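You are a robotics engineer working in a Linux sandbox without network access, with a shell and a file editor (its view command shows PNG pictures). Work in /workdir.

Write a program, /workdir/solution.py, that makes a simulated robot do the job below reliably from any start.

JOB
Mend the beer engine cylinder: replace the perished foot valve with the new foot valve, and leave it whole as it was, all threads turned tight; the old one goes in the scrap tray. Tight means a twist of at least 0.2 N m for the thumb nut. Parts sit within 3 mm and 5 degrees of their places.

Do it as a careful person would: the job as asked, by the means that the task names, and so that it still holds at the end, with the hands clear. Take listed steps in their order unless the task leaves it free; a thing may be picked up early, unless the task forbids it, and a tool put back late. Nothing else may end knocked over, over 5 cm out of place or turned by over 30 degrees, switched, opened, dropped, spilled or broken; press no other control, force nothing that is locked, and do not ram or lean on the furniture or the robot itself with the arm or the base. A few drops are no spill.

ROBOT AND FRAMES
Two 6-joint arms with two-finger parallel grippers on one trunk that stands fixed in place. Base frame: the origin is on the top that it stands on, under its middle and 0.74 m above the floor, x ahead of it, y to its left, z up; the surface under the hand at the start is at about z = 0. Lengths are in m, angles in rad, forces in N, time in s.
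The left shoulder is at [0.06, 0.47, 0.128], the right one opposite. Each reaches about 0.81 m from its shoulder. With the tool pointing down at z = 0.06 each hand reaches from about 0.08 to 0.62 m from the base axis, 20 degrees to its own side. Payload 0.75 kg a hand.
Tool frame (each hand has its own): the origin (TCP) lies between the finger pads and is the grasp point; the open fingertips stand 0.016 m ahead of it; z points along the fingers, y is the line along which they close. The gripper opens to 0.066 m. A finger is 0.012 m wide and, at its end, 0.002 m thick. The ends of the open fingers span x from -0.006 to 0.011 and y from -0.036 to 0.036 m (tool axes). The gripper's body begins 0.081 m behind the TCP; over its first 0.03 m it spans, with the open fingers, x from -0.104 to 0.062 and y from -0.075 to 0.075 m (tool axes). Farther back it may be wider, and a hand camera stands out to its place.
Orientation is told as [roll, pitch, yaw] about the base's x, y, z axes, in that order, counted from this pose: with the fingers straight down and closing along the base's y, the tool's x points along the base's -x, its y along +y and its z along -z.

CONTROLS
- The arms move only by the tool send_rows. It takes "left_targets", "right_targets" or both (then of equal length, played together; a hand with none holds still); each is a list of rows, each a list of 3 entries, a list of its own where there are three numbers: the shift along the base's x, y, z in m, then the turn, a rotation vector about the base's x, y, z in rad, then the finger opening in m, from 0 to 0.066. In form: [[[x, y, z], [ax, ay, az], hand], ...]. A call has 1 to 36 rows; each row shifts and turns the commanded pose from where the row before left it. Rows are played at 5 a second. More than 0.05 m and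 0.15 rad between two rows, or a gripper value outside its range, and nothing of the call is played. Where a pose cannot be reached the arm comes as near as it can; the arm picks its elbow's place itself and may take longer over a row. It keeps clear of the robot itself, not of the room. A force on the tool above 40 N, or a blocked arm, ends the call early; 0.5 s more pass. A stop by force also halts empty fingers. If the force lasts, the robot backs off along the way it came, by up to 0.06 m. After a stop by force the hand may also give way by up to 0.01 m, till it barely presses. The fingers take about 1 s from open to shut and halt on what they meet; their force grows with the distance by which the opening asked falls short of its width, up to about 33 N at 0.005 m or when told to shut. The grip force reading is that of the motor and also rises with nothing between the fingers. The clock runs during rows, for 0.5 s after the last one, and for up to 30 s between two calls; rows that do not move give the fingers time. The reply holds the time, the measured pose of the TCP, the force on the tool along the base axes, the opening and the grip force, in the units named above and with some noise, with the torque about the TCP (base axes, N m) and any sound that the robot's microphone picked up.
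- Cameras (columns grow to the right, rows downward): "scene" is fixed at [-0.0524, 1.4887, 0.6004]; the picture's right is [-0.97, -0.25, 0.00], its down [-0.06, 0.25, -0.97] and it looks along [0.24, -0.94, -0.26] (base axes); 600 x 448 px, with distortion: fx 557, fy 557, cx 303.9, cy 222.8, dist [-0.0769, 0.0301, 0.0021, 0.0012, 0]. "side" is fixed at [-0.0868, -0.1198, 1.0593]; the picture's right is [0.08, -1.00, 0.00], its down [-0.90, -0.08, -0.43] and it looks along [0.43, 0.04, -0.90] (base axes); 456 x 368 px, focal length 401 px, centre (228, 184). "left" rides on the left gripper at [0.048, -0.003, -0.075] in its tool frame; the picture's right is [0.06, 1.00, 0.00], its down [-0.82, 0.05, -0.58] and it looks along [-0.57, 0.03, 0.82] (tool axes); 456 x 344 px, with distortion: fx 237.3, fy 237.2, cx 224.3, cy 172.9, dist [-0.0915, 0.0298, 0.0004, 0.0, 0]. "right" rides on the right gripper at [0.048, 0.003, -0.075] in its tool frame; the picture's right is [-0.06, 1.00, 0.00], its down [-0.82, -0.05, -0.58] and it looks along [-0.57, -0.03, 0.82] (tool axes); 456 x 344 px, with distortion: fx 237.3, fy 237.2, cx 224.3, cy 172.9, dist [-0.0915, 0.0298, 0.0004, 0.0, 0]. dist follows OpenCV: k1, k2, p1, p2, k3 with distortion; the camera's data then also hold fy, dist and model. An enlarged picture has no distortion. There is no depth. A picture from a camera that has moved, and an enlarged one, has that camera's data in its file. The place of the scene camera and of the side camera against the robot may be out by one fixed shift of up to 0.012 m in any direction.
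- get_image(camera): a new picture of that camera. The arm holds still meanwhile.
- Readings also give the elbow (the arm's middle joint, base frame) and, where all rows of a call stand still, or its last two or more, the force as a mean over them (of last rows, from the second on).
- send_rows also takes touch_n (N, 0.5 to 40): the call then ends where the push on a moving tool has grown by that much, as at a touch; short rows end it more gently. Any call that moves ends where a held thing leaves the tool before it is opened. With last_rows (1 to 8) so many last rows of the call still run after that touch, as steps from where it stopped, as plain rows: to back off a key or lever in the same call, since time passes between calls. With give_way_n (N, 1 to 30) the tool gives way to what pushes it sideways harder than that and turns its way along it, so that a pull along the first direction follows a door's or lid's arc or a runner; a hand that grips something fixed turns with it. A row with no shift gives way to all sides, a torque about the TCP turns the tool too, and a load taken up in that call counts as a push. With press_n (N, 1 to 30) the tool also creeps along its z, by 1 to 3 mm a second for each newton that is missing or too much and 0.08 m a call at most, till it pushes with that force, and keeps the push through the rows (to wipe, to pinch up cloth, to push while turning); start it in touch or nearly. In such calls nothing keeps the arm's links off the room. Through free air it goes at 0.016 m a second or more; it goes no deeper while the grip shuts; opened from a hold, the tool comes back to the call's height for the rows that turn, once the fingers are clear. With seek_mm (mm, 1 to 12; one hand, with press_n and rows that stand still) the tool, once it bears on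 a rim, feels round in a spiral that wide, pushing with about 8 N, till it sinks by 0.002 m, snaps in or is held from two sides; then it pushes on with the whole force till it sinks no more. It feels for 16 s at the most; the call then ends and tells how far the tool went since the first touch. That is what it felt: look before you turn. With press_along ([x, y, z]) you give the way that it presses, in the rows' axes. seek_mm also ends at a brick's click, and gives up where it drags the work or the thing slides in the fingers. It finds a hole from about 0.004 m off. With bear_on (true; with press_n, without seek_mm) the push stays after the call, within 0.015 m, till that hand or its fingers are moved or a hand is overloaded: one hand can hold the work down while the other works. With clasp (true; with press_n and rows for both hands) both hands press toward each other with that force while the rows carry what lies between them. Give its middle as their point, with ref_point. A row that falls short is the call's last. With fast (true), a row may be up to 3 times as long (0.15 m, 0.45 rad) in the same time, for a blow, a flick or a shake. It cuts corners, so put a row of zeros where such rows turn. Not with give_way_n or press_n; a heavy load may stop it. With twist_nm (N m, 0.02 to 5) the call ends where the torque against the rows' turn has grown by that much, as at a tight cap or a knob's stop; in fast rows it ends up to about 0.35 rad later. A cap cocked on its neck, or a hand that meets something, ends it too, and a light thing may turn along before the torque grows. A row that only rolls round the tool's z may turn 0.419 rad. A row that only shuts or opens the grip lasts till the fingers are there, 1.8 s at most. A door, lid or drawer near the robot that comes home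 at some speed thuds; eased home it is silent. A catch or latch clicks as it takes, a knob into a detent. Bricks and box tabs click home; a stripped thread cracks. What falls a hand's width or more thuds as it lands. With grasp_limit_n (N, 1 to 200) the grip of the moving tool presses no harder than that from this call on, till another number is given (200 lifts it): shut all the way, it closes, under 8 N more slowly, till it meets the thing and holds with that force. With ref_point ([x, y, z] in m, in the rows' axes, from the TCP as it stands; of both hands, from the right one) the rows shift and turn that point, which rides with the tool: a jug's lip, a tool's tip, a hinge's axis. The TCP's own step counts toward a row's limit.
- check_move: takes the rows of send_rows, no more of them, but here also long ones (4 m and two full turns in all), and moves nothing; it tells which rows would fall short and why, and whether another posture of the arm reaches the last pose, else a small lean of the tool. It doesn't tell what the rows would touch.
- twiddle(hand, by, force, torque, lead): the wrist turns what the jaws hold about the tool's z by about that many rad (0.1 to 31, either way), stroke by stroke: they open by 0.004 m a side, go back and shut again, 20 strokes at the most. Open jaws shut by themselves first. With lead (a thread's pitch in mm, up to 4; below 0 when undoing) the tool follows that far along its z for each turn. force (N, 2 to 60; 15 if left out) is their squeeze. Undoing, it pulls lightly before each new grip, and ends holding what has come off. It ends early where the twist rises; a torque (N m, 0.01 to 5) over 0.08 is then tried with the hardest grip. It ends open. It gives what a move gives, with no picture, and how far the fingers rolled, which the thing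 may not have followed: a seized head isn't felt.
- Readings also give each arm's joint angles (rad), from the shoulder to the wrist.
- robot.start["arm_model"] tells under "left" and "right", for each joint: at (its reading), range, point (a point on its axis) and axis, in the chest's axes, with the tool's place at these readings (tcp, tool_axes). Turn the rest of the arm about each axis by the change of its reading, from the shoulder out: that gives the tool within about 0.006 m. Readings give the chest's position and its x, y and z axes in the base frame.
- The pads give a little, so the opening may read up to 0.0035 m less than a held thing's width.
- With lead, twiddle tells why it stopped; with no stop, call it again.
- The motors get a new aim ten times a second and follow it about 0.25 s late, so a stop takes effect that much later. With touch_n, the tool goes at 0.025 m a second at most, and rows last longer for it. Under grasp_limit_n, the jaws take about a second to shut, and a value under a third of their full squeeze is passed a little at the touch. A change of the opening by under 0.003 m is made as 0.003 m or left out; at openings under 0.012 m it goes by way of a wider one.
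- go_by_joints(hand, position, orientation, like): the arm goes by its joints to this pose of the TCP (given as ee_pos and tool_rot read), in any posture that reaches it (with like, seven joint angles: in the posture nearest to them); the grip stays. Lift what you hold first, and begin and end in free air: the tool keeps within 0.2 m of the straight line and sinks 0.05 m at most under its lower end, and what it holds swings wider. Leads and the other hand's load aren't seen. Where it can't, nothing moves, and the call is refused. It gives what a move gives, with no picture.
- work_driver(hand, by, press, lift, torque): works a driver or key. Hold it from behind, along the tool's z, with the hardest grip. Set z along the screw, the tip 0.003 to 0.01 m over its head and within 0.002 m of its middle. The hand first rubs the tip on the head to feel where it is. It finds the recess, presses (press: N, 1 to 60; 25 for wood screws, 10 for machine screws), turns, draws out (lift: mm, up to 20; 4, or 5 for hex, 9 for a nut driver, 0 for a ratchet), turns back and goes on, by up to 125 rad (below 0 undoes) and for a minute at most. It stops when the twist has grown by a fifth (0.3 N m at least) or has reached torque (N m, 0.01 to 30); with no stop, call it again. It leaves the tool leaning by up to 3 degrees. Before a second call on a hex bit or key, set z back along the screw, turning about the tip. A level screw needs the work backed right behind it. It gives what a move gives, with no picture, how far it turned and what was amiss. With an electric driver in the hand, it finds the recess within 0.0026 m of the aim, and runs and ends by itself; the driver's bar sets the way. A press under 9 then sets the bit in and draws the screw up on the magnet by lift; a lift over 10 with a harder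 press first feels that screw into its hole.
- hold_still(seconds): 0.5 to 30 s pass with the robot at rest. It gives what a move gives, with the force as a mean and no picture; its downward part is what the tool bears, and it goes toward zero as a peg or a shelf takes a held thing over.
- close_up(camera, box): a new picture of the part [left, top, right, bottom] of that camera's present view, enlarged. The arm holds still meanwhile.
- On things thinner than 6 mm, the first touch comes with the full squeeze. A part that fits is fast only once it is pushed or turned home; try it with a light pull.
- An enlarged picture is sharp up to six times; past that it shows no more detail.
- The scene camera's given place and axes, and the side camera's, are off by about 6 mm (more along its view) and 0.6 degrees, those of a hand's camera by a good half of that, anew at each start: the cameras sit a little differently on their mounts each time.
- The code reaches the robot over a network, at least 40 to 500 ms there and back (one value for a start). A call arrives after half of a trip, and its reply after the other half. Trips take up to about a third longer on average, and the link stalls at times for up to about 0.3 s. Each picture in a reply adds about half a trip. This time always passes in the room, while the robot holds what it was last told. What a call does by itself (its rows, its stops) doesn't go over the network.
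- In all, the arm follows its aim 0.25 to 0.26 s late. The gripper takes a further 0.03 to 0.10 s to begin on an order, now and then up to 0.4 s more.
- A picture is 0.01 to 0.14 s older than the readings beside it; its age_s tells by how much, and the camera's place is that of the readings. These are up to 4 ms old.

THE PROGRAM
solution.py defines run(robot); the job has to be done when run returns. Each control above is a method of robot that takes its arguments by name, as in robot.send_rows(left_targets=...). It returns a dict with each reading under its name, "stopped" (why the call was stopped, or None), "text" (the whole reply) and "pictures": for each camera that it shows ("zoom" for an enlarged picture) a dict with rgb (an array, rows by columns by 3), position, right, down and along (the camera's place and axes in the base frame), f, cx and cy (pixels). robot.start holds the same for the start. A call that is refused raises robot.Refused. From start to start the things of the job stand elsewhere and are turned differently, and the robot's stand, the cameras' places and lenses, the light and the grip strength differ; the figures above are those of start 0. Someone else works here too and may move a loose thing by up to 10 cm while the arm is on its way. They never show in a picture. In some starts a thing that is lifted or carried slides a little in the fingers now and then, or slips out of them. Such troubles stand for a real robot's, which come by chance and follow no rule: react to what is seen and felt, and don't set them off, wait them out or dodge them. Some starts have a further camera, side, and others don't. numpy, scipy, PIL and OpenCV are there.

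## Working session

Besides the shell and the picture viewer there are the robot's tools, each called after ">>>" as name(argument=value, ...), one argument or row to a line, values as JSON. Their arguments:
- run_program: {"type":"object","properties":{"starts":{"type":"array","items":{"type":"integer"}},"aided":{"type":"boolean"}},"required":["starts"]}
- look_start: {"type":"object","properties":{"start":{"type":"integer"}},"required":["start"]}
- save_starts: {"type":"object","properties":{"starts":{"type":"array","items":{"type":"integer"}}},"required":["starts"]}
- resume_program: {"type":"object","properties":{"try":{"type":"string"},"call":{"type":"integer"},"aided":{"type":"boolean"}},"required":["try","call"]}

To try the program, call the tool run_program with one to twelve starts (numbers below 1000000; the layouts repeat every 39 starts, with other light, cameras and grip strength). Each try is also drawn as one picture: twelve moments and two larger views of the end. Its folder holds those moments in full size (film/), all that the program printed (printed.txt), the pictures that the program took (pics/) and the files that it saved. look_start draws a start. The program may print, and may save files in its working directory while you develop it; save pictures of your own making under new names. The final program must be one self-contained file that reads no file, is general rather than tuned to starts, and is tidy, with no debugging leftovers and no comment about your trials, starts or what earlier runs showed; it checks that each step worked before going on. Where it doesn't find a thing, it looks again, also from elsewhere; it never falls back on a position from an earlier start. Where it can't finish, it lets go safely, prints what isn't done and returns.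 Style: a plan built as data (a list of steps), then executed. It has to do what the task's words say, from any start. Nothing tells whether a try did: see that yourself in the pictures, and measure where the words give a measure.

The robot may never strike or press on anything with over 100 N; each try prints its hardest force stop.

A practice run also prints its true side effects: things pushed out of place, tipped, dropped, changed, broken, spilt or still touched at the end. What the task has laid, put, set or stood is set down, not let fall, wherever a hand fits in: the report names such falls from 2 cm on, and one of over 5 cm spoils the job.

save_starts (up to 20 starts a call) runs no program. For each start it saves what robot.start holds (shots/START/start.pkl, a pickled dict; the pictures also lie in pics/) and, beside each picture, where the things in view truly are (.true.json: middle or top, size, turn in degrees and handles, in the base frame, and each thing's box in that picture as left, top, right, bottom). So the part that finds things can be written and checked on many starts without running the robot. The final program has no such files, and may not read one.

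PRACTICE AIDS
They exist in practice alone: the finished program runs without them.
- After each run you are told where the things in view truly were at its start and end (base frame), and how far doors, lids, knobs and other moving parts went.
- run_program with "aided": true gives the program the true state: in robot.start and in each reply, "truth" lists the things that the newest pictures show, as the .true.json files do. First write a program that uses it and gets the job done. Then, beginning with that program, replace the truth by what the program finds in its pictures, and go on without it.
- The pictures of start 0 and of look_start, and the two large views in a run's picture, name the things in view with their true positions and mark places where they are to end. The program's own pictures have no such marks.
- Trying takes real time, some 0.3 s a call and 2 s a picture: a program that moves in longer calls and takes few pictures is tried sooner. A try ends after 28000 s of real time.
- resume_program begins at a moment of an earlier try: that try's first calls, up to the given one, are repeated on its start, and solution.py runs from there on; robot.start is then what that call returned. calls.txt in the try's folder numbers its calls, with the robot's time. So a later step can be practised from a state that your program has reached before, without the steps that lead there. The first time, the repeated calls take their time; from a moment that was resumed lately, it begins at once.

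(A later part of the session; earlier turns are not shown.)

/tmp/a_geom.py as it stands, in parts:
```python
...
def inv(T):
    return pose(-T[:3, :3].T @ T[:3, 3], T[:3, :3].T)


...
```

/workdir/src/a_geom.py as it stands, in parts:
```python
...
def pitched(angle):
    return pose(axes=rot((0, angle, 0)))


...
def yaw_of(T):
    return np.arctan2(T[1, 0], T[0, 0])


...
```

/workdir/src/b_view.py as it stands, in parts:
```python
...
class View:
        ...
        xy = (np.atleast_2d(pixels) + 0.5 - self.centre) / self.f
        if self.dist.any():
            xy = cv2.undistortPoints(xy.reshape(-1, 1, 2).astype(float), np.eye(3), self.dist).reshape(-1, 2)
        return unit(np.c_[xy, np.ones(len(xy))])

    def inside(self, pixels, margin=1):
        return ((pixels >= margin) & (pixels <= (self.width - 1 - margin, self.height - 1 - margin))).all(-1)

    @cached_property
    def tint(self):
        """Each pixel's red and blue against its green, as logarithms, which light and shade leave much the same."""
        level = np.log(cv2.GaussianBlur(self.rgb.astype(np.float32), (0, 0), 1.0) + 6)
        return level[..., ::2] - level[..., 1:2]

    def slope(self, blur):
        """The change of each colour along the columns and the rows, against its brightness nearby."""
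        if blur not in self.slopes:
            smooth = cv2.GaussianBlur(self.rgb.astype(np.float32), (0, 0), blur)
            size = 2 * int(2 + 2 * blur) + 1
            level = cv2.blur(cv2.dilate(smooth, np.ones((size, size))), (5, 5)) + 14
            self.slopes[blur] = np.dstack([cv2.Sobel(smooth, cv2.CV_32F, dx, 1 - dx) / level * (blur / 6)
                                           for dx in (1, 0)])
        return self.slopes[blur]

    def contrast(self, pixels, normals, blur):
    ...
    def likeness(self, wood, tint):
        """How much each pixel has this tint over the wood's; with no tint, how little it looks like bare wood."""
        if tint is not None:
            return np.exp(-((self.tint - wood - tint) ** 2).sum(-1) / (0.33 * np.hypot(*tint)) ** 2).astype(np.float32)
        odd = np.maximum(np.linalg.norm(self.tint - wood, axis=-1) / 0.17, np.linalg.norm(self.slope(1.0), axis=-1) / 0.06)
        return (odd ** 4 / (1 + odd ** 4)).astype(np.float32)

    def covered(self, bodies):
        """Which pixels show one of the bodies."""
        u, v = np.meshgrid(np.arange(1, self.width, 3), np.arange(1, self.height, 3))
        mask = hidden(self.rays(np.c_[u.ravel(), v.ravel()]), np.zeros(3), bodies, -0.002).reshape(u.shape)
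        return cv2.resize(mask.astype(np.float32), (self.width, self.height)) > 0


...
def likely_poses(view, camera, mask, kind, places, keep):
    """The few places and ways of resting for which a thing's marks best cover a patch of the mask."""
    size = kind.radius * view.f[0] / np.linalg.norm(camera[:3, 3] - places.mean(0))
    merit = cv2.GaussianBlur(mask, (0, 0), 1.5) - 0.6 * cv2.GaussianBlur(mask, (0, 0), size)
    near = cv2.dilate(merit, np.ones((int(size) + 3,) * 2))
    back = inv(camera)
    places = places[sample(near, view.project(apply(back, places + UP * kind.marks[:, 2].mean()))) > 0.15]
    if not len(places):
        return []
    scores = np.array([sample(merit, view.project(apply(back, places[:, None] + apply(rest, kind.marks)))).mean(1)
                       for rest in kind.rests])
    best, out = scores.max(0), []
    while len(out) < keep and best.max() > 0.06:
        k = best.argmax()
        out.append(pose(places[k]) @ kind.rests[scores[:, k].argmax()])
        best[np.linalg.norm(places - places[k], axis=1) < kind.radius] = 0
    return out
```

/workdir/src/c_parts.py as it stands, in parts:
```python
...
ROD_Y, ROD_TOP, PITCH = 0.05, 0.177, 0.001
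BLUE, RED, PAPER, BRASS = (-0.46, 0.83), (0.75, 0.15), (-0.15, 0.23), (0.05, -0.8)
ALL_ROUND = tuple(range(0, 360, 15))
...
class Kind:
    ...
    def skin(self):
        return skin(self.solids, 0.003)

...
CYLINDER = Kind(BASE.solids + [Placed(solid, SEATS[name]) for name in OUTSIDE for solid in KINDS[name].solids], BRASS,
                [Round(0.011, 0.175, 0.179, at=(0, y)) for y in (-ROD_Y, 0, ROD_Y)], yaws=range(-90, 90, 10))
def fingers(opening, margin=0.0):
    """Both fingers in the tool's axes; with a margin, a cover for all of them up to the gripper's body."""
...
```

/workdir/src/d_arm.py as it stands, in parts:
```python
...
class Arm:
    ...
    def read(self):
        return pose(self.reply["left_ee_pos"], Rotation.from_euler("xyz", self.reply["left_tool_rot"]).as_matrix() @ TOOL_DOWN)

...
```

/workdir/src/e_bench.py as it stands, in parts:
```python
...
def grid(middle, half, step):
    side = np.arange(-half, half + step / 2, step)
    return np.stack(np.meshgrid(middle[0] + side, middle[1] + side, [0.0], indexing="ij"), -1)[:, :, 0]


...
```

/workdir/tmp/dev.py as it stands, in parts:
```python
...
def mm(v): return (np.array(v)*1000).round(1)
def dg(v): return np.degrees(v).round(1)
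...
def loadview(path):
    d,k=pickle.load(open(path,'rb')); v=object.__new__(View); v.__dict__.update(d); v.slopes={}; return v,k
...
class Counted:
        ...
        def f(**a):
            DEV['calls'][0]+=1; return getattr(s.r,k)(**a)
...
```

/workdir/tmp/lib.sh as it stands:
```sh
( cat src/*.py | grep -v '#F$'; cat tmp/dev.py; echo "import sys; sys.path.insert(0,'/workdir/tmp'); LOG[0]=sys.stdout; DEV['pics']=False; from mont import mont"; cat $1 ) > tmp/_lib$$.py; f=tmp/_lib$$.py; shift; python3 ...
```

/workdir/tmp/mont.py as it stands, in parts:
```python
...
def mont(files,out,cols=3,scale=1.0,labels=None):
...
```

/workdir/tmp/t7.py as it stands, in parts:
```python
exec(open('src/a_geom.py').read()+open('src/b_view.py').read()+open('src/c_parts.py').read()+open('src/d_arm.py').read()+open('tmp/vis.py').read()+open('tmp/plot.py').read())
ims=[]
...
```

```bash
cd /workdir && cat src/e_bench.py src/f_hand.py src/g_sight.py
```

```text
# ---------------------------------------------------------------- the bench

CELL, HALF = 0.004, 0.6
TALL = 0.09


def grid(middle, half, step):
    side = np.arange(-half, half + step / 2, step)
    return np.stack(np.meshgrid(middle[0] + side, middle[1] + side, [0.0], indexing="ij"), -1)[:, :, 0]


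def distance_to(mask):
    return cv2.distanceTransform((~mask).astype(np.uint8), cv2.DIST_L2, 5) * CELL


class Bench:
    """Where the things are, in the axes of the cylinder's base, and the room that they leave."""

    def __init__(self):
        self.floor = grid((0, 0), HALF, CELL)
        self.bare = np.zeros(self.floor.shape[:2], bool)
        self.things, self.reliefs = {}, {}

    def note(self, name, T):
        self.things[name] = T
        self.reliefs.clear()

    def forget(self, name):
        self.reliefs.clear()
        return self.things.pop(name, None)

    def on_cylinder(self, name):
        place = self.things[name][:3, 3]
        return name == "base" or (np.hypot(*place[:2]) < 0.06 and place[2] > 0.012)

    def cells(self, points):
        return tuple(np.clip(np.round((points[:, :2] + HALF) / CELL).astype(int), 0, len(self.floor) - 1).T)

    def relief(self, margin=0.0, but=()):
        """The height of the highest thing within margin of each cell."""
        key = margin, tuple(but)
        if key not in self.reliefs:
            if margin:
                size = 2 * round(margin / CELL) + 1
                heights = cv2.dilate(self.relief(0.0, but), cv2.getStructuringElement(cv2.MORPH_ELLIPSE, (size, size)))
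            else:
                heights = np.zeros(self.bare.shape, np.float32)
                for name in set(self.things) - set(but):
                    points = apply(self.things[name], KINDS[name].skin)
                    np.maximum.at(heights, self.cells(points), points[:, 2].astype(np.float32))
            self.reliefs[key] = heights
        return self.reliefs[key]

    def rise(self, points, margin, but=()):
        """How far points have to rise to be above everything within margin of them."""
        return (self.relief(margin, but)[self.cells(points)] - points[:, 2]).max()

    def room(self, points, but=()):
        """The widest of some margins that points keep from everything."""
        return next((m for m in (0.028, 0.02, 0.012, 0.008, 0.004) if self.rise(points, m, but) < 0), 0.0)

    def scan(self, view, camera, odd, covered):
        """Note which of the cells that a picture shows are bare wood."""
        seen = apply(inv(camera), self.floor)
        pixels = view.project(seen)
        shown = view.inside(pixels, 4) & (np.linalg.norm(seen, axis=-1) < 0.6)
        shown &= sample(covered.astype(np.float32), pixels) == 0
        self.bare[shown] = sample(odd, pixels)[shown] < 0.5

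    def free_place(self, name, waist):
        """The best place to stand a part: on bare wood, in easy reach, and out of the way of the work."""
        part, relief = KINDS[name], self.relief(0.0, (name,))
        reach = np.linalg.norm(self.floor - waist, axis=-1)
        around = distance_to(~self.bare | (relief > 0)) - part.radius
        slack = [around - 0.03, reach - 0.23, 0.46 - reach]
        if part.skin[:, 2].max() > TALL:
            slack.append(distance_to(relief > TALL) - part.radius - 0.05)
            slack += [np.linalg.norm(self.floor - self.things[site][:3, 3], axis=-1) - 0.15
                      for site in ("base", "new valve", "tray") if site in self.things]
        else:
            slack.append(distance_to(relief > TALL) - (0.15 if len(part.tilts) > 1 else 0.1))
        score = np.minimum(np.min(slack, 0), 0.01) - 0.06 * np.linalg.norm(self.floor, axis=-1)
        score[(around < 0.012) | (reach < 0.19) | (reach > 0.52)] = -np.inf
        if not np.isfinite(score.max()):
            raise Trouble(f"there is no free place for the {name}")
        return self.floor[np.unravel_index(score.argmax(), score.shape)]


# ---------------------------------------------------------------- getting about

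HEADROOM = 0.045


class Hand:
    """Moves the hand, and what it holds, clear of the things on the bench."""

    def __init__(self, arm, bench):
        self.arm, self.bench = arm, bench
        self.held = self.hold = None

    def points(self, T, opening, load=True):
        """Points all over the hand and its load at T, the lower the farther they are from the fingertips."""
        points = hand_points(round(opening + 0.002, 2))
        slack = 0.002 + 0.05 * np.linalg.norm(points - UP * TIP_Z, axis=1)
        points = apply(T, points) - UP * slack[:, None]
        if self.held and load:
            return np.vstack([points, apply(T @ self.hold, KINDS[self.held].skin[::2])])
        return points

    def hover(self, T, opening, least=0.0):
        """T, raised till the hand and its load are well above everything near them."""
        points = self.points(T, opening)
        return raised(T, max(self.bench.rise(points, 0.024) + 0.013, HEADROOM - points[:, 2].min(), least))

    def posture(self, T):
        """The joint angles for T, or None where the arm falls short or its links would touch something."""
        q = self.arm.reading_for(T)[1]
        if q is None:
            return None
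        shoulder, elbow, wrist = apply(self.arm.to_bench, self.arm.chain.frames(q)[1][[1, 2, 4]])
        links = np.vstack([spaced((shoulder + elbow) / 2, elbow, 0.01), spaced(elbow, wrist, 0.01)])
        return q if self.bench.rise(links - UP * 0.035, 0.04, ("arm's foot",)) < 0 else None

    def choose(self, options, opening, but=()):
        """Of options, each a tool pose, a penalty and a value, the value of the one that is easiest to get at."""
        ranked = []
        for T, penalty, value in options:
            room = self.bench.room(self.points(T, opening, False), but)
            roll = wrap(tool_angles(T)[0] - self.arm.heading(T[:3, 3])) * self.arm.chain.axes[5, 2]
            if room:
                ranked.append((penalty + 0.024 / room + 0.1 * abs(roll - self.arm.q[5]) + 0.05 * roll ** 2, T, value, room))
        for _, T, value, room in sorted(ranked, key=lambda entry: entry[0]):
            if self.posture(T) is not None and self.posture(self.hover(T, opening, 0.02)) is not None:
                log(f"   choose room {room} yaw {dg(tool_angles(T)[0])} lean {dg(tool_angles(T)[1])} at {mm(T[:3, 3])}")  #D
                return value
        raise Trouble("the hand has no room there")

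    def rise(self):
        """Straight up into free air."""
        top = self.hover(self.arm.tool, self.arm.opening)
        if top[2, 3] > self.arm.tool[2, 3] + 0.005:
            self.arm.plumb(top)

    def arch(self, start, goal, turn, opening):
        """The heights above the straight way that clear everything on it, or None if they are out of reach."""
        shares = np.linspace(0, 1, int(np.linalg.norm(gap_between(start, goal)[:3]) / 0.015 + abs(turn) / 0.12) + 4)
        line = between(start, goal, turn, shares)
        need = np.array([self.hover(T, opening)[2, 3] for T in line])
        need[1:-1] = np.max([need[:-2], need[1:-1], need[2:]], 0)
        tops = np.minimum(np.maximum.accumulate(need), np.maximum.accumulate(need[::-1])[::-1])
        heights = tops - [T[2, 3] for T in line]
        for T, height in list(zip(line, heights))[2:-1:3]:
            if self.posture(spin_about(raised(T, height), self.arm.heading(T[:3, 3]))) is None:
                return None
        return np.r_[0, shares, 1], np.r_[0, heights, 0]

    def travel(self, goal, opening=None):
        """Up, and over everything on the way to a goal in free air; where that is out of reach, by a nearer way."""
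        arm = self.arm
        self.rise()
        widest = max(arm.opening, opening or 0)
        arm.asked = arm.asked if opening is None else opening
        q = self.posture(goal)
        if q is None:
            raise Trouble("the arm does not reach there")
        start, turn = arm.tool, arm.turn_to(q)
        arch = self.arch(start, goal, turn, widest)
        if arch is not None:
            return arm.go(goal, arch=arch)
        middle = between(start, goal, turn, [0.5])[0]
        for share in (0, 1, 0.5):
            for reach in (0.33, 0.26, 0.4):
                place = arm.waist + reach * unit((start + (goal - start) * share)[:3, 3] * (1, 1, 0) - arm.waist)
                via = self.hover(pose(place, tool_axes(tool_angles(middle)[0])), widest)
                arches = [self.arch(a, b, turn / 2, widest) for a, b in ((start, via), (via, goal))]
                if self.posture(via) is not None and all(arch is not None for arch in arches):
                    log("   via", mm(via[:3, 3]))  #D
                    arm.go(via, arch=arches[0])
                    return arm.go(goal, arch=arches[1])
        raise Trouble("the arm finds no way there")

    def shut(self, name, width):
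        """Grip a part, and take it off the bench's list."""
        self.arm.grip(0)
        log(f"   shut on {name}: {mm(self.arm.opening)}")  #D
        if not -0.005 < self.arm.opening - width < 0.003:
            raise Trouble(f"the fingers did not get the {name}")
        self.held, self.hold = name, inv(self.arm.tool) @ self.bench.forget(name)

    def let_go(self, opening):
        self.bench.note(self.held, self.arm.tool @ self.hold)
        self.held = None
        self.arm.grip(opening)


def spin_about(T, yaw):
    """The tool pose T, turned about its own z to this yaw."""
    return pose(T[:3, 3], tool_axes(yaw, tool_angles(T)[1]))


# ---------------------------------------------------------------- looking

SIDES = ((0, 8), (65, 10), (-65, 10), (0, 24), (120, 0), (-120, 0), (0, -8))
SWEEP = ((0.05, 0.2), (-0.12, 0.05), (0.03, -0.15), (0.15, 0.0), (0.2, 0.2), (0.13, -0.22), (-0.15, -0.12))


class Lookout:
    """Finds the things with the hand's camera, and keeps the arm's calibration."""

    def __init__(self, hand):
        self.hand, self.arm, self.bench = hand, hand.arm, hand.bench
        self.eye, self.wood = Eye(hand.arm), None
        self.landmark = CYLINDER.solids

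    def screens(self, camera, but=()):
        """All that may hide something from the camera, in its axes."""
        tool, hand = inv(self.eye.mount), self.hand
        bodies = [(fingers(self.arm.opening, 0.0007), tool)]
        if hand.held and hand.held not in but:
            bodies.append((KINDS[hand.held].solids, tool @ hand.hold))
        return bodies + [(KINDS[name].solids, inv(camera) @ T) for name, T in self.bench.things.items() if name not in but]

    def stand_off(self, target, turn, lean, distance=0.33):
        """Bring the camera to where it sees target from one side; returns whether the arm gets there."""
        T = pose(axes=tool_axes(self.arm.heading(target) + turn * DEG)) @ pitched(-lean * DEG)
        ahead = self.eye.mount[:3, 3] + distance * np.array([-np.sin(18 * DEG), 0, np.cos(18 * DEG)])
        T = self.hand.hover(pose(target - apply(T, ahead)) @ T, OPEN)
        if self.hand.posture(T) is None:
            return False
        self.hand.travel(T, OPEN)
        return True

    def sight(self, picture=None):
        """Correct the calibration by a sight of the cylinder's base; returns whether it was recognised."""
        cal, whole = self.arm.cal, self.landmark is CYLINDER.solids
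        view, camera = picture or self.eye.picture(BASE.skin[::40], 25 if len(cal.sights) < 3 else 6)
        levers = cal.levers(self.arm.q)
        T, J = cal.expect(view.told, levers)
        others = self.screens(camera, self.bench.things if whole else ("base",))
        fit = locate(view, self.landmark, T, J @ cal.cov @ J.T + cal.wobble(T, 2), others)
        dev_fit("sight", view, self.landmark, T, fit, others, inv(self.eye.mount))  #D
        if fit.share < 0.5 or fit.count < 40:
            return False
        cal.sights.append((view.told, levers, fit))
        cal.solve()
        return True

    def sight_fingers(self):
        """Correct the camera's place on the hand by a sight of the fingertips against bare wood."""
        arm, cal = self.arm, self.arm.cal
        arm.grip(0.035)
        view, _ = self.eye.picture(apply(arm.tool, [(0.01, y, z) for y in (-0.026, 0.026) for z in (TIP_Z, -0.012)]), 15)
        T = inv(self.eye.mount)
        A = adjoint(inv(T))
        fit = locate(view, fingers(arm.opening), T, A @ cal.cov[cal.MOUNT, cal.MOUNT] @ A.T + cal.wobble(T, 0.5))
        dev_fit("fingers", view, fingers(arm.opening), T, fit, ())  #D
        if fit.share < 0.5:
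            return False
        cal.finger_sights.append((self.eye.nominal, fit))
        cal.solve()
        return True

    def find_cylinder(self):
        """Look over the bench from high up, and make the cylinder's base the origin."""
        arm, cal = self.arm, self.arm.cal
        for heading, lean in ((-55, 10), (-25, 10), (-85, 10), (-55, 25), (-55, -3)):
            arm.go(standing(*arm.waist[:2], 0.33, heading * DEG) @ pitched(0) @ pose((0.22, 0, 0), TOOL_DOWN) @ pitched(-lean * DEG))
            view, camera = self.eye.picture()
            self.wood = np.median(view.tint[:view.height // 4], (0, 1)) if self.wood is None else self.wood
            mask = view.likeness(self.wood, CYLINDER.tint) * ~view.covered(self.screens(camera))
            for T in likely_poses(view, camera, mask, CYLINDER, grid(camera[:3, 3], 0.45, 0.005).reshape(-1, 3), 5):
                cal.guess = T
                if self.sight((view, camera)):
                    return
                cal.guess = np.eye(4)
        raise Trouble("the cylinder was not found")

    def fit(self, name, guesses, picture=None, shift=0.003, turn=2.0):
        """Fit a thing at the best of some guesses and note its pose; returns whether it was recognised."""
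        kind = KINDS[name]
        view, camera = picture or self.eye.picture(np.vstack([apply(T, kind.marks) for T in guesses]), 14)
        others, lift = self.screens(camera, (name,)), 0.004 if len(kind.tilts) > 1 else 0.0015
        fits = []
        for T in guesses:
            loose = 5 * DEG if tilt_of(T) > 0.2 else DEG
            spread = doubt(T, pose(apply(T, kind.middle)), (shift, shift, lift), (loose, loose, turn * DEG))
            fits.append(locate(view, kind.solids, inv(camera) @ T, spread, others, 3 if len(guesses) < 3 else 1))
        fit = max(fits, key=lambda fit: fit.share)
        dev_fit(name, view, kind.solids, inv(camera) @ guesses[[f is fit for f in fits].index(True)], fit, others, camera=camera)  #D
        if fit.share < kind.share or fit.count < 25:
            return False
        self.bench.note(name, camera @ fit.T)
        return True

    def glance(self, wanted=(), around=(0, 0), half=0.45):
        """Take in all that the camera sees: the wanted things, if they are in view, and where the wood is bare."""
        view, camera = self.eye.picture()
        for name in wanted:
            kind = KINDS[name]
            mask = view.likeness(self.wood, kind.tint) * ~view.covered(self.screens(camera))
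            places = grid(around, half, max(0.003, kind.radius / 20)).reshape(-1, 3)
            places = places[np.linalg.norm(places - self.arm.waist, axis=1) < 0.72]
            for T in likely_poses(view, camera, mask, kind, places, 3):
                guesses = [pose(apply(T, kind.middle) * (1, 1, 0)) @ rest for rest in kind.rests] if len(kind.tilts) > 1 else [T]
                if self.fit(name, guesses, (view, camera) if kind.radius > 0.1 else None, 0.005, 8):
                    break
        self.bench.scan(view, camera, view.likeness(self.wood, None), view.covered(self.screens(camera)))
        dev_glance(self, view, camera)  #D

    def missing(self, names):
        return [name for name in names if name not in self.bench.things]

    def sweep(self, needed, also=(), least=0):
        """Look over the bench, from one side after another, till the needed things are found."""
        looks = 0
        for turn, lean in SIDES[:4]:
            for x, y in SWEEP:
                if looks >= least and not self.missing([*needed, *also[:0 if turn else None]]):
                    return
                if self.stand_off(np.array([x, y, 0]), turn, lean, 0.36):
                    self.glance(self.missing([*also, *needed]))
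                    looks += 1
        if self.missing(needed):
            raise Trouble("not found: " + ", ".join(self.missing(needed)))

    def find(self, name):
        """Look for a thing that is not where it was: round about there, then all over the bench."""
        last = self.bench.forget(name)
        log(f"   find {name}")  #D
        if last is not None:
            place = apply(last, KINDS[name].middle) * (1, 1, 0)
            for turn, lean in SIDES:
                if self.stand_off(place, turn, lean):
                    self.glance([name], place, 0.2)
                    if name in self.bench.things:
                        return
        self.sweep([name])

    def confirm(self, name):
        """Look whether a thing is where it was; if it isn't, find it. Returns whether it was there."""
        T = self.bench.things[name]
        if self.fit(name, [T]):
            return np.abs(step_between(T, self.bench.things[name]) / ((0.008,) * 3 + (0.2,) * 3)).max() < 1
        self.find(name)
        return False

    def regard_load(self):
        """Measure how the held part sits in the fingers."""
        hand, part, mount = self.hand, KINDS[self.hand.held], self.eye.mount
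        view, camera = self.eye.picture(apply(self.arm.tool @ hand.hold, part.skin[::7]), 16)
        others = self.screens(camera, (hand.held, *self.bench.things))
        for size in (1, 3):
            spread = doubt(hand.hold, pose(UP * 0.011), np.array([0.0012, 0.0005, 0.0012]) * size, np.array([1, 1.5, 1]) * size * DEG)
            fit = locate(view, part.solids, inv(mount) @ hand.hold, spread, others)
            dev_fit("held", view, part.solids, inv(mount) @ hand.hold, fit, others, camera=mount)  #D
            if fit.share > part.share:
                hand.hold = mount @ fit.T
                return
        raise Trouble(f"the {hand.held} was not made out in the fingers")
```

```bash
cd /workdir && cat src/h_work.py src/i_plan.py tmp/dev.py tmp/t15.py
```

```text
# ---------------------------------------------------------------- the work

SWING = 2.8
FREE_NUT = 0.171
PECKS = [(0, 0), (0, 0)] + [(r * np.cos(a), r * np.sin(a)) for r in (0.0013, 0.0026) for a in np.arange(6) * 2.618 + 400 * r]


class Fitter:
    """The steps of the job; each may be begun again after a trouble."""

    def __init__(self, robot):
        self.arm, self.bench = Arm(robot), Bench()
        self.hand = Hand(self.arm, self.bench)
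        self.look = Lookout(self.hand)

    def survey(self):
        """Find the cylinder, calibrate the arm on it, and find the other things."""
        arm, bench, look = self.arm, self.bench, self.look
        if not arm.cal.sights:
            look.find_cylinder()
        bench.note("base", np.eye(4))
        for name in ["old valve", "cage"] + OUTSIDE:
            bench.note(name, SEATS[name])
        sights = 0
        for turn, lean in SIDES:
            bench.note("arm's foot", pose(arm.waist))
            bench.note("mast", inv(arm.cal.base))
            if sights < 4 and look.stand_off(UP * 0.05, turn, lean, 0.34):
                sights += look.sight()
        if sights < 3:
            raise Trouble("the cylinder was not made out from enough sides")
        look.glance(["leaflet", "tray", "new valve"])
        look.sweep(["tray", "new valve"], ["leaflet", "rack"], 3)
        place = bench.free_place("cover", arm.waist)
        if not any(look.stand_off(place, turn, lean, 0.25) and look.sight_fingers() for turn, lean in SIDES):
            raise Trouble("the fingers were not made out")

    def clear_place(self, name):
        """A place to stand a part, which has just been seen to be free."""
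        for _ in range(4):
            place = self.bench.free_place(name, self.arm.waist)
            if self.hand.held or not any(self.look.stand_off(place, turn, lean, 0.28) for turn, lean in SIDES):
                break
            self.look.glance()
            if np.linalg.norm(self.bench.free_place(name, self.arm.waist) - place) < 0.04:
                break
        return self.bench.free_place(name, self.arm.waist)

    def grips(self, name):
        """The ways to grip an upright part, as options for the hand."""
        part, T = KINDS[name], self.bench.things[name]
        spins = part.seat_spins if self.bench.on_cylinder(name) else part.spins
        return [(T @ spin(angle * DEG) @ inv(part.hold), 0.6 * bool(angle), (angle * DEG, part.hold)) for angle in spins]

    def take(self, name, grips, width):
        """Grip a part and lift it clear; grips gives the ways to do so from where it is."""
        arm, bench, hand, look = self.arm, self.bench, self.hand, self.look
        opening = min(width + 0.018, OPEN)
        for _ in range(4):
            seated = bench.on_cylinder(name)
            angle, hold = hand.choose(grips(name), opening, [n for n in bench.things if n == name or seated and bench.on_cylinder(n)])
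            bench.note(name, bench.things[name] @ spin(angle))
            hand.travel(hand.hover(bench.things[name] @ inv(hold), opening, 0.02), opening)
            if seated:
                look.sight()
            if look.confirm(name):
                break
        else:
            raise Trouble(f"the {name} does not stay where it is seen")
        goal = bench.things[name] @ inv(hold)
        arm.plumb(raised(goal, 0.022))
        arm.settle(raised(goal, 0.022), 0.001)
        arm.settle(goal, speed=0.03)
        dev_show(self, "grip at", goal)  #D
        hand.shut(name, width)
        arm.go(raised(arm.tool, 0.015), 0.03, touching=True)
        hand.rise()

    def fetch(self, name):
        if self.hand.held != name:
            self.stand_up(name)
            self.take(name, self.grips, KINDS[name].width)

    def set_down(self, places, opening, but=()):
        """Set the held part down in the best of some poses, each with its penalty."""
        arm, hand, name = self.arm, self.hand, self.hand.held
        T = hand.choose([(T @ inv(hand.hold), penalty, T) for T, penalty in places], opening, but)
        hand.travel(hand.hover(T @ inv(hand.hold), opening, 0.02))
        self.look.regard_load()
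        self.lower(T)
        hand.let_go(opening)
        hand.rise()
        self.look.confirm(name)

    def lower(self, T):
        """Bring the held part straight down till it bears on what is under it at T."""
        arm, goal = self.arm, T @ inv(self.hand.hold)
        if arm.tool[2, 3] > goal[2, 3] + 0.012:
            arm.plumb(raised(goal, 0.007), 0.06)
        arm.go(raised(goal, -0.001), 0.015, touching=True)
        for _ in range(4):
            height = arm.tool[2, 3]
            dev_show(self, "lowered", goal)  #D
            arm.rows([np.r_[0, 0, -0.0012, 0, 0, 0]])
            if height - arm.tool[2, 3] < 0.0006 and height < goal[2, 3] + 0.0015:
                break
        dev_show(self, "bears", goal)  #D

    def park(self, name):
        """Take a part off the cylinder and stand it on the bench."""
        place = self.clear_place(name)
        self.fetch(name)
        self.set_down([(standing(*place, angle * DEG), 0) for angle in ALL_ROUND], KINDS[name].opening)

    def slanted_grips(self, name):
        """The ways to grip a lying valve across its disc so that it can be set down more upright."""
        T = self.bench.things[name]
        tilt, level = tilt_of(T), np.arctan2(-T[2, 1], -T[2, 0])
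        options = []
        for slant in np.arange(10, 125, 7) * DEG:
            for flip in (0, np.pi):
                hold = inv(pose(UP * 0.0185) @ pitched(-slant) @ pose(axes=tool_axes(flip)) @ pose((-0.003, 0, -0.01)))
                end = 0 if slant < 42 * DEG else 57 * DEG
                if max(abs(tilt - slant), abs(end - slant)) < 50 * DEG and end < tilt - 20 * DEG:
                    options.append((T @ spin(level) @ inv(hold), 2 * max(abs(tilt - slant), abs(end - slant)) + 2 * end, (level, hold)))
        return options

    def stand_up(self, name):
        """Turn a valve that lies on its side upright, a part of the way at a time."""
        part, hand = KINDS[name], self.hand
        for _ in range(6):
            if hand.held != name and tilt_of(self.bench.things[name]) < 20 * DEG:
                return
            place = self.clear_place(name)
            if hand.held != name:
                self.take(name, self.slanted_grips, 0.028)
            end = 0 if np.arccos(-hand.hold[2, 2]) < 45 * DEG else 57 * DEG
            self.set_down([(pose(place) @ part.resting(end, angle * DEG), 0) for angle in ALL_ROUND], 0.046)
        raise Trouble(f"the {name} does not stand")

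    def scrap(self, name):
        """Set a part down in the scrap tray."""
        arm, bench, look, part = self.arm, self.bench, self.look, KINDS[name]
        if self.hand.held != name:
            any(look.stand_off(bench.things["tray"][:3, 3], turn, lean, 0.25) for turn, lean in SIDES)
            look.confirm("tray")
            self.fetch(name)
        tray = bench.things["tray"]
        places = [(pose(apply(tray, (x, y, 0.004))) @ part.resting(-lean * DEG, arm.heading(tray[:3, 3])) @ spin(angle * DEG),
                   lean / 8 + 40 * np.hypot(x, y))
                  for x, y in ((0, 0), (0.02, 0), (-0.02, 0)) for lean in (0, 12, 24) for angle in ALL_ROUND[::2]]
        self.set_down(places, 0.026)
        if np.abs(apply(inv(bench.things["tray"]) @ bench.things[name], part.middle) / (0.05, 0.036, 0.03)).max() > 1:
            raise Trouble(f"the {name} is not in the tray")

    def enter(self, T, gate, host):
        """Feed the held part, upright as at T, into a close fit; where it stays on the rim, try beside."""
        arm, hand = self.arm, self.hand
        top = self.bench.things[host]
        centre = T[:3, 3] + apply(top, UP * (gate - top[2, 3]))
        for attempt, (dx, dy) in enumerate(PECKS):
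            above = pose((centre[0] + dx, centre[1] + dy, gate + 0.004), T[:3, :3])
            arm.plumb(above @ inv(hand.hold), 0.06 if not attempt else 0.02)
            if attempt == 1 or (not attempt and gate == max(KINDS[hand.held].gates)):
                self.look.regard_load()
                self.look.sight()
            goal = above @ inv(hand.hold)
            arm.settle(goal, 0.0004, hand.hold[:3, 3], 0.02)
            dev_show(self, f"gate {gate} try {attempt}", goal, hand.hold[:3, 3])  #D
            arm.go(raised(goal, -0.0085), 0.012, touching=True)
            for _ in range(2):
                dev_show(self, "  in?", goal, hand.hold[:3, 3])  #D
                if (arm.tool @ hand.hold)[2, 3] < gate - 0.002:
                    return
                arm.rows([np.r_[0, 0, -0.002, 0, 0, 0]])
        raise Trouble(f"the {hand.held} does not go in")

    def seat(self, name):
        """Put a part in its place on the cylinder."""
        bench, hand, part = self.bench, self.hand, KINDS[name]
        self.fetch(name)
        seats = [(SEATS[name] @ spin(angle * DEG), 2.0 * bool(angle)) for angle in part.seat_spins]
        T = hand.choose([(T @ inv(hand.hold), penalty, T) for T, penalty in seats], part.opening,
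                        [n for n in bench.things if bench.on_cylinder(n)])
        hand.travel(hand.hover(T @ inv(hand.hold), part.opening))
        self.look.regard_load()
        for gate, host in part.gates.items():
            self.enter(T, gate, host)
        self.lower(T)
        hand.let_go(part.opening)
        hand.rise()
        self.look.sight()
        self.look.confirm(name)
        self.check_seat(name)

    def check_seat(self, name):
        T = self.bench.things[name]
        if np.linalg.norm(T[:3, 3] - SEATS[name][:3, 3]) > 0.0028 or tilt_of(T) > 3 * DEG:
            raise Trouble(f"the {name} does not sit in its place")

    def wind(self, end):
        """Turn the open fingers to one end of the wrist's swing."""
        self.arm.roll(self.arm.q[5] - end)

    def nut_grip(self, T):
        """The tool's pose, at its present yaw, with a nut at T on its axis."""
        return pose(T[:3, 3] + UP * (NUT.tip + TIP_Z), tool_axes(tool_angles(self.arm.tool)[0]))

    def over_rod(self, name, opening=None):
        """Bring the hand over a nut's rod, ready for pure turns of the wrist."""
        place = SEATS[name][:3, 3] + UP * 0.03
        self.hand.travel(self.hand.hover(pose(place, tool_axes(self.arm.heading(place))), NUT.opening, 0.025), opening)
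        self.arm.take_aim()

    def unscrew(self, name):
        """Spin a nut off its rod and stand it on the bench."""
        arm, bench, hand, look = self.arm, self.bench, self.hand, self.look
        place = self.clear_place(name)
        if hand.held != name and bench.on_cylinder(name):
            self.over_rod(name, NUT.opening - 0.008)
            look.sight()
            look.landmark = BASE.solids
            look.confirm(name)
            for _ in range(14):
                self.wind(-SWING)
                T = bench.things[name]
                arm.settle(self.nut_grip(T), 0.001, speed=0.05)
                hand.shut(name, NUT.width)
                height = arm.tool[2, 3]
                arm.roll(-2 * SWING, 0.008 if T[2, 3] > FREE_NUT - 0.0022 else 0.001)
                dev_show(self, "stroke", self.nut_grip(T))  #D
                if arm.tool[2, 3] > height + 0.0035:
                    break
                hand.let_go(NUT.opening - 0.008)
                bench.note(name, raised(T, min(PITCH * SWING / np.pi, FREE_NUT - T[2, 3])))
            else:
                raise Trouble(f"the {name} does not come off")
        if hand.held == name:
            self.set_down([(standing(*place, angle * DEG), 0) for angle in ALL_ROUND], NUT.opening)

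    def screw(self, name):
        """Put a nut on its rod and turn it tight."""
        arm, bench, hand, look = self.arm, self.bench, self.hand, self.look
        self.fetch(name)
        self.over_rod(name)
        self.wind(SWING)
        look.regard_load()
        T = standing(*SEATS[name][:2, 3], FREE_NUT, yaw_of(arm.tool @ hand.hold))
        self.enter(T, ROD_TOP, "base")
        self.lower(T)
        for stroke in range(12):
            tight = arm.roll(2 * SWING, -0.001, 0.41 if stroke < 5 else 0.15, twist_nm=0.3)
            dev_show(self, "stroke", self.nut_grip(T))  #D
            hand.let_go(NUT.opening - 0.008)
            T = raised(T, max(-PITCH * SWING / np.pi, SEATS[name][2, 3] - T[2, 3]))
            bench.note(name, T)
            if tight:
                break
            self.wind(SWING)
            arm.settle(self.nut_grip(T), 0.001, speed=0.05)
            hand.shut(name, NUT.width)
        hand.rise()
        look.confirm(name)
        self.check_seat(name)

    def withdraw(self):
        """Leave the hand open and high above the bench, near the arm's foot."""
        heading = self.arm.heading(np.zeros(3)) + 30 * DEG
        self.hand.travel(standing(*self.arm.waist[:2], 0.3, heading) @ pose((0.22, 0, 0), TOOL_DOWN), OPEN)

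    def recover(self):
        """After a trouble: give up a part that is no longer in the fingers, and get into free air."""
        arm, hand = self.arm, self.hand
        if hand.held and arm.opening < 0.004:
            hand.let_go(KINDS[hand.held].opening)
        if not hand.held and not arm.asked:
            arm.grip(min(arm.opening + 0.018, OPEN))
        hand.rise()


# ---------------------------------------------------------------- the plan

PLAN = [
    (Fitter.survey, (), "find the things"),
    (Fitter.stand_up, ("new valve",), "stand the new valve upright"),
    (Fitter.unscrew, ("left nut",), "take off the left nut"),
    (Fitter.unscrew, ("right nut",), "take off the right nut"),
    (Fitter.park, ("cover",), "take off the cover"),
    (Fitter.park, ("piston",), "take out the piston"),
    (Fitter.park, ("barrel",), "take off the barrel"),
    (Fitter.park, ("cage",), "take out the valve cage"),
    (Fitter.scrap, ("old valve",), "put the perished valve in the scrap tray"),
    (Fitter.seat, ("new valve",), "fit the new valve"),
    (Fitter.seat, ("cage",), "put back the valve cage"),
    (Fitter.seat, ("barrel",), "put back the barrel"),
    (Fitter.seat, ("piston",), "put back the piston"),
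    (Fitter.seat, ("cover",), "put back the cover"),
    (Fitter.screw, ("left nut",), "screw the left nut tight"),
    (Fitter.screw, ("right nut",), "screw the right nut tight"),
    (Fitter.withdraw, (), "take the hand clear"),
]
ATTEMPTS = 4


def carry_out(fitter, step, arguments, purpose):
    """Do one step, beginning it again after a trouble; returns whether it got done."""
    for attempt in range(ATTEMPTS):
        try:
            if attempt:
                fitter.recover()
            step(fitter, *arguments)
            return True
        except Trouble as trouble:
            print(f"Trouble while trying to {purpose}: {trouble}")
            dev_trouble(fitter, trouble)  #D
    return False


def run(robot):
    fitter, first = dev_begin(robot)  #D
    fitter = Fitter(robot)  #F
    for number, (step, arguments, purpose) in enumerate(PLAN):
        if number < first: continue  #D
        if dev_step(fitter, number, purpose): return  #D
        if not carry_out(fitter, step, arguments, purpose):
            print("Not done: " + "; ".join(purpose for _, _, purpose in PLAN[number:]))
            return
    print("The cylinder is whole again with its new valve, and the old one is in the scrap tray.")
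import pickle, os, time, traceback
np.set_printoptions(precision=4,suppress=True,linewidth=170)
LOG=[None]; DEV={'n':0,'pics':True}
def log(*a):
    if LOG[0] is None: LOG[0]=open('log.txt','w')
    print(*a,file=LOG[0],flush=True)
def mm(v): return (np.array(v)*1000).round(1)
def dg(v): return np.degrees(v).round(1)
def overlay(view,items,others=(),scale=1.0):
    im=cv2.resize(np.ascontiguousarray(view.rgb[:,:,::-1]),None,fx=scale,fy=scale,interpolation=cv2.INTER_CUBIC)
    for k,(solids,T) in enumerate(items):
        P,t=outline(view,solids,T,list(others),6.0)
        for u in view.project(apply(T,P)) if len(P) else []:
            cv2.circle(im,tuple(((u+0.5)*scale-0.5).round().astype(int)),1,[(0,255,0),(255,0,255),(255,255,0),(0,0,255)][k%4],-1)
    return im
def plainview(view): return {a:b for a,b in view.__dict__.items() if a not in('slopes','tint')}
def loadview(path):
    d,k=pickle.load(open(path,'rb')); v=object.__new__(View); v.__dict__.update(d); v.slopes={}; return v,k
def dev_fit(tag,view,solids,T0,fit,others,tool=None,camera=None):
    DEV['n']+=1; n=f"{DEV['n']:03d}_{tag.replace(' ','_')}"
    if tool is not None: st=step_between(inv(T0)@tool,inv(fit.T)@tool); where=''
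    elif camera is not None: st=gap_between(camera@T0,camera@fit.T); P=camera@fit.T; where=f'at {mm(P[:3,3])} tilt {dg(tilt_of(P))} yaw {dg(yaw_of(P))}'
    else: st=step_between(T0,fit.T); where=''
    log(f'  [{n}] share {fit.share:.2f} n {fit.count} d {mm(st[:3])} {dg(st[3:])} {where}')
    if DEV['pics']:
        cv2.imwrite(n+'.jpg',overlay(view,[(solids,fit.T)],others))
        f=DEV.get('fitter')
        if f: pickle.dump((plainview(view),dict(T0=T0,T=fit.T,camera=camera,things=dict(f.bench.things),opening=f.arm.opening,mount=f.look.eye.mount,held=f.hand.held,hold=f.hand.hold,wood=f.look.wood,tool=f.arm.tool)),open(n+'.pkl','wb'))
def bench_picture(b):
    im=np.dstack([b.bare*120]*3).astype(np.uint8); r=b.relief(); im[r>0]=np.c_[0*r[r>0],80+r[r>0].clip(0,.25)*700,255+0*r[r>0]]
    return cv2.resize(im[::-1,::-1][20:-40,30:-50],None,fx=1.5,fy=1.5,interpolation=cv2.INTER_NEAREST)
def dev_glance(look,view,camera):
    DEV['n']+=1; n=f"{DEV['n']:03d}_glance"; log(f'  [{n}]')
    if DEV['pics']:
        a=view.rgb[:,:,::-1]; m=bench_picture(look.bench); cv2.imwrite(n+'.jpg',np.hstack([a,cv2.resize(m,(m.shape[1]*a.shape[0]//m.shape[0],a.shape[0]))]))
        pickle.dump((plainview(view),dict(camera=camera,things=dict(look.bench.things),opening=look.arm.opening,mount=look.eye.mount,wood=look.wood,waist=look.arm.waist)),open(n+'.pkl','wb'))
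def dev_show(f,tag,goal,point=(0,0,TIP_Z)):
    a=f.arm; r=a.reply
    log(f"   {tag} t={r['time']:.0f} off {mm(apply(a.tool,point)-apply(goal,point))} {dg(gap_between(goal,a.tool)[3:])} F {r['left_ft_force']} Tz {r['left_wrist_torque'][2]} o {mm(a.opening)} q5 {a.q[5]:.2f}")
def dev_trouble(f,t): log('TROUBLE',t,'t',f.arm.reply['time'],'call',DEV['calls'][0],'at',mm(f.arm.tool[:3,3]),[x.name+':'+str(x.lineno) for x in traceback.extract_tb(t.__traceback__)][1:])
class Counted:
    def __init__(s,r,n): s.r=r; s.start=r.start; s.Refused=r.Refused; DEV['calls']=[n]
    def __getattr__(s,k):
        def f(**a):
            DEV['calls'][0]+=1; return getattr(s.r,k)(**a)
        return f
def save_state(f,name):
    a=f.arm; c=a.cal
    d=dict(start={k:v for k,v in DEV['start'].items() if k!='pictures'},lens=dict(DEV['start']['pictures']['left']),arm={k:getattr(a,k) for k in('asked','aim','play','lag','way')},cal=dict(x=c.x,cov=c.cov,guess=c.guess),
      sights=[(t,l,x.__dict__) for t,l,x in c.sights],fs=[(t,x.__dict__) for t,x in c.finger_sights],things=f.bench.things,bare=f.bench.bare,held=f.hand.held,hold=f.hand.hold,
      wood=f.look.wood,whole=f.look.landmark is CYLINDER.solids,mounts=f.look.eye.mounts,calls=DEV['calls'][0],n=DEV['n'],extra={k:v for k,v in f.__dict__.items() if k not in('arm','bench','hand','look')})
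    pickle.dump(d,open(name,'wb'))
def dev_begin(robot):
    if not RESUME:
        DEV['start']=robot.start; f=DEV['fitter']=Fitter(Counted(robot,0)); return f,0
    d=pickle.load(open(f'/workdir/runs/{RESUME[0]}/S{RESUME[1]:02d}.state','rb')); r=Counted(robot,d['calls']); DEV['n']=d['n']
    r.start=DEV['start']={**d['start'],'pictures':{'left':d['lens']}}; f=DEV['fitter']=Fitter(r); a=f.arm
    a.__dict__.update(d['arm']); a.cal.__dict__.update(d['cal']); a.cal.sights=[(t,l,Fit(**x)) for t,l,x in d['sights']]; a.cal.finger_sights=[(t,Fit(**x)) for t,x in d['fs']]
    f.bench.things=d['things']; f.bench.bare=d['bare']; f.hand.held=d['held']; f.hand.hold=d['hold']; f.look.wood=d['wood']; f.look.eye.mounts=d['mounts']; f.__dict__.update(d['extra'])
    if not d['whole']: f.look.landmark=BASE.solids
    a.reply=robot.start
    if 'left_ee_pos' not in a.reply: a.call('hold_still',seconds=0.5)
    return f,RESUME[1]
def dev_step(f,number,purpose):
    log(f"STEP {number} {purpose} t={f.arm.reply['time']:.0f} call {DEV['calls'][0]} cpu {time.process_time():.0f}")
    if number and DEV['pics']: save_state(f,f'S{number:02d}.state')
    if number in HOOKS: return HOOKS[number](f)
    return number==LAST
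RESUME=None; LAST=99; HOOKS={}
import json
def things(k):
    out=[]
    for cam in('side','scene','left'):
        j=json.load(open(f'shots/{k}/pics/000_{cam}.true.json')); out+=j if isinstance(j,list) else j.get('things',j)
    return out
ims=[]
for k in (1,5,11,18,19,21):
    v,e=loadview(f'runs/019_start{k}/w0.pkl'); cam=v.told; wood=np.median(v.tint[:v.height//4],(0,1)); hand=[(fingers(e['opening'],0.0007),inv(e['mount']))]
    t=time.time(); mask=v.likeness(wood,BRASS)*~v.covered(hand)
    Ts=likely_poses(v,cam,mask,CYLINDER,grid(cam[:3,3],0.45,0.005).reshape(-1,3),5)
    print(k,mm(e['W'][:2,3]),dg(yaw_of(e['W'])),[(*mm(T[:2,3]).tolist(),float(dg(yaw_of(T)))) for T in Ts[:3]],round(time.time()-t,1),wood)
    if k in(1,5,19): ims+=[overlay(v,[(CYLINDER.solids,inv(cam)@T) for T in Ts[:2]]),np.dstack([mask*255]*3).astype(np.uint8),np.dstack([v.likeness(wood,None)*255]*3).astype(np.uint8)]
    P=apply(inv(v.T)@e['base'],[(0.009,0.05,0.179),(0.009,-0.05,0.179),(-0.009,0,0.181),(-0.03,0.04,0.034)]); print('   ',(sample(v.tint,v.project(P))-wood).round(2).tolist())
mont(ims,'tmp/m.png',3,1)
```

View /workdir/tmp/m.png

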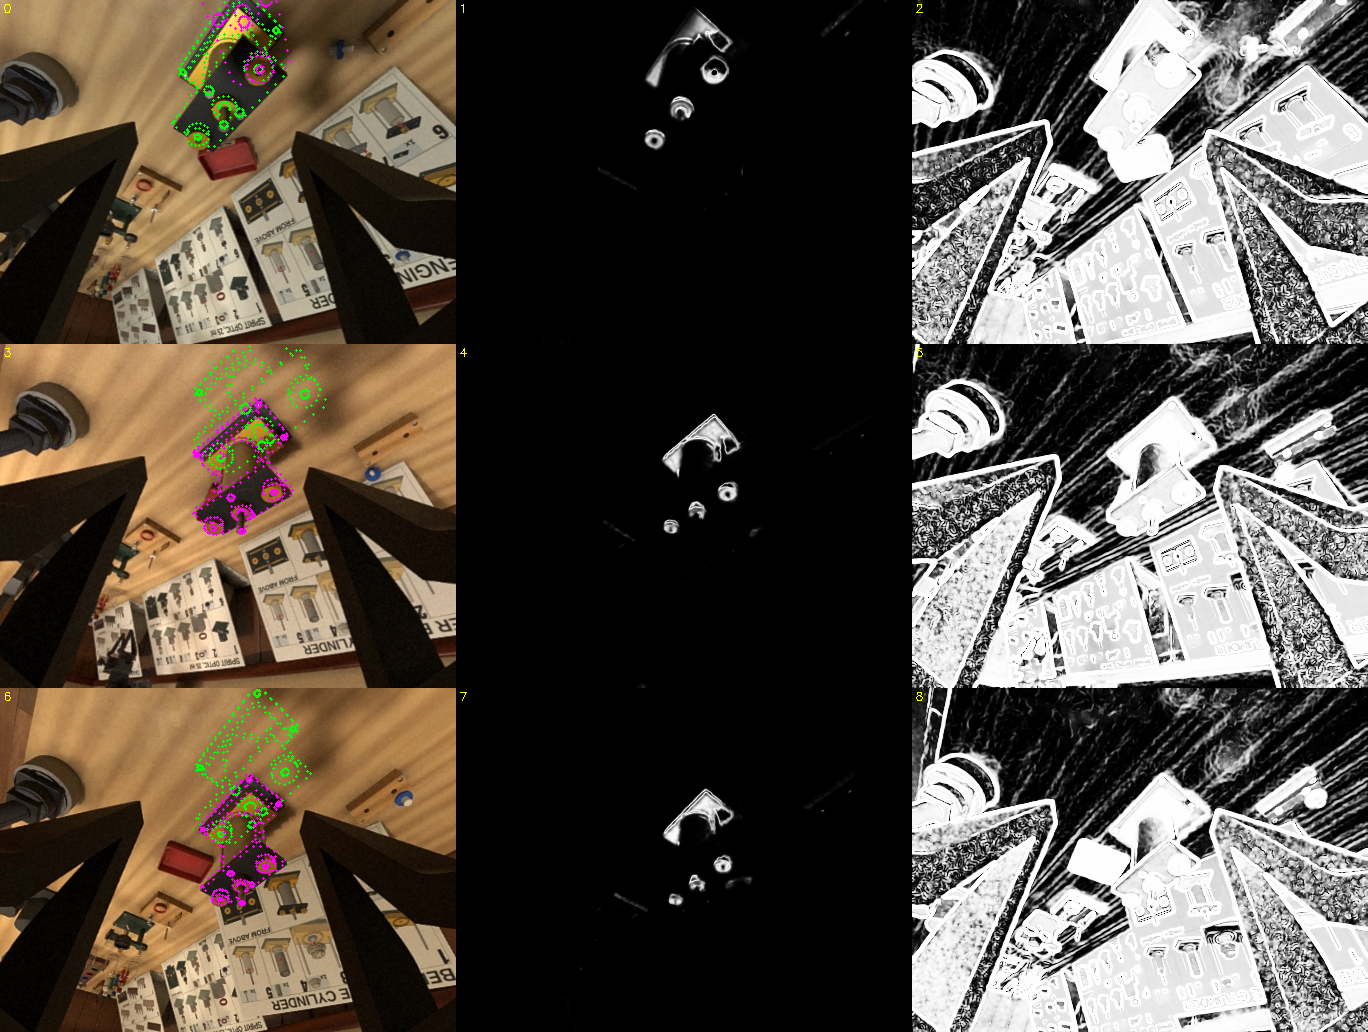

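```bash
cd /workdir && python3 - <<'E'
import re
p='src/c_parts.py'; s=open(p).read()
s=s.replace("(0.05, -0.8)","(0.08, -0.66)")
s=s.replace('''    @cached_property
    def marks(self):
        points = skin(self.tinted or self.solids, self.radius / 5)
''','''    @cached_property
    def patch(self):
        """Half the width of a patch by which it stands out."""
        return np.ptp((self.tinted or self.solids)[0].skin(0.01)[:, :2], axis=0).max() / 2

    @cached_property
    def marks(self):
        points = skin(self.tinted or self.solids, self.patch / 4)
''')
open(p,'w').write(s)
p='src/b_view.py'; s=open(p).read()
s=s.replace("size = kind.radius * view.f[0]","size = kind.patch * view.f[0]").replace("axis=1) < kind.radius] = 0","axis=1) < 1.5 * kind.patch] = 0")
s=s.replace("near = cv2.dilate(merit, np.ones((int(size) + 3,) * 2))","near = cv2.dilate(merit, np.ones((int(size) + 3,) * 2))")
open(p,'w').write(s)
p='src/g_sight.py'; s=open(p).read()
s=s.replace(" @ pitched(0)","")
open(p,'w').write(s)
E
cat > tmp/t16.py <<'E'
ims=[]
for k in (1,5,11,18,19,21):
    v,e=loadview(f'runs/019_start{k}/w0.pkl'); cam=v.told; wood=np.median(v.tint[:v.height//4],(0,1)); hand=[(fingers(e['opening'],0.0007),inv(e['mount']))]
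    t=time.time(); mask=v.likeness(wood,BRASS)*~v.covered(hand)
    Ts=likely_poses(v,cam,mask,CYLINDER,grid(cam[:3,3],0.45,0.005).reshape(-1,3),5)
    print(k,mm(e['W'][:2,3]),dg(yaw_of(e['W'])),[(*mm(T[:2,3]).tolist(),float(dg(yaw_of(T)))) for T in Ts[:3]],round(time.time()-t,1),wood)
for k,w in ((1,2),(5,3),(19,4),(11,5)):
    v,e=loadview(f'runs/019_start{k}/w{w}.pkl')
    v0,_=loadview(f'runs/019_start{k}/w0.pkl');wood=np.median(v0.tint[:v.height//4],(0,1))
    ims+=[v.rgb[:,:,::-1]]+[np.dstack([np.clip(x,0,1)*255]*3).astype(np.uint8) for x in (np.linalg.norm(v.tint-wood,axis=-1)/0.34,np.linalg.norm(v.slope(1.0),axis=-1)/0.24)]
mont(ims,'tmp/m.png',3,0.9)
E
sh tmp/lib.sh tmp/t16.py
```

```text
1 [225. 242.] 2.0 [(221.9, 238.2, 0.0), (221.9, 188.2, 0.0), (177.8, 252.6, 70.0)] 0.2 [ 0.2088 -0.3713]
5 [295. 164.] -6.0 [(290.8, 180.4, -10.0), (230.8, 270.4, -10.0), (221.6, 223.2, -20.0)] 0.1 [ 0.2716 -0.4057]
11 [305. 184.] -7.0 [(317.9, 192.4, 0.0), (253.1, 275.3, -10.0), (317.9, 142.4, 0.0)] 0.1 [ 0.2892 -0.4429]
18 [221. 187.] 5.0 [(226.2, 165.7, 0.0), (207.2, 215.0, 20.0), (231.4, 112.8, 10.0)] 0.1 [ 0.2687 -0.4312]
19 [322. 144.] -3.0 [(331.0, 137.5, 0.0), (331.0, 87.5, 0.0), (331.0, 187.5, 0.0)] 0.1 [ 0.2938 -0.4677]
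21 [285. 164.] -3.0 [(266.6, 163.1, 0.0), (211.8, 256.0, -10.0), (261.6, 113.1, 0.0)] 0.1 [ 0.204  -0.4059]
```

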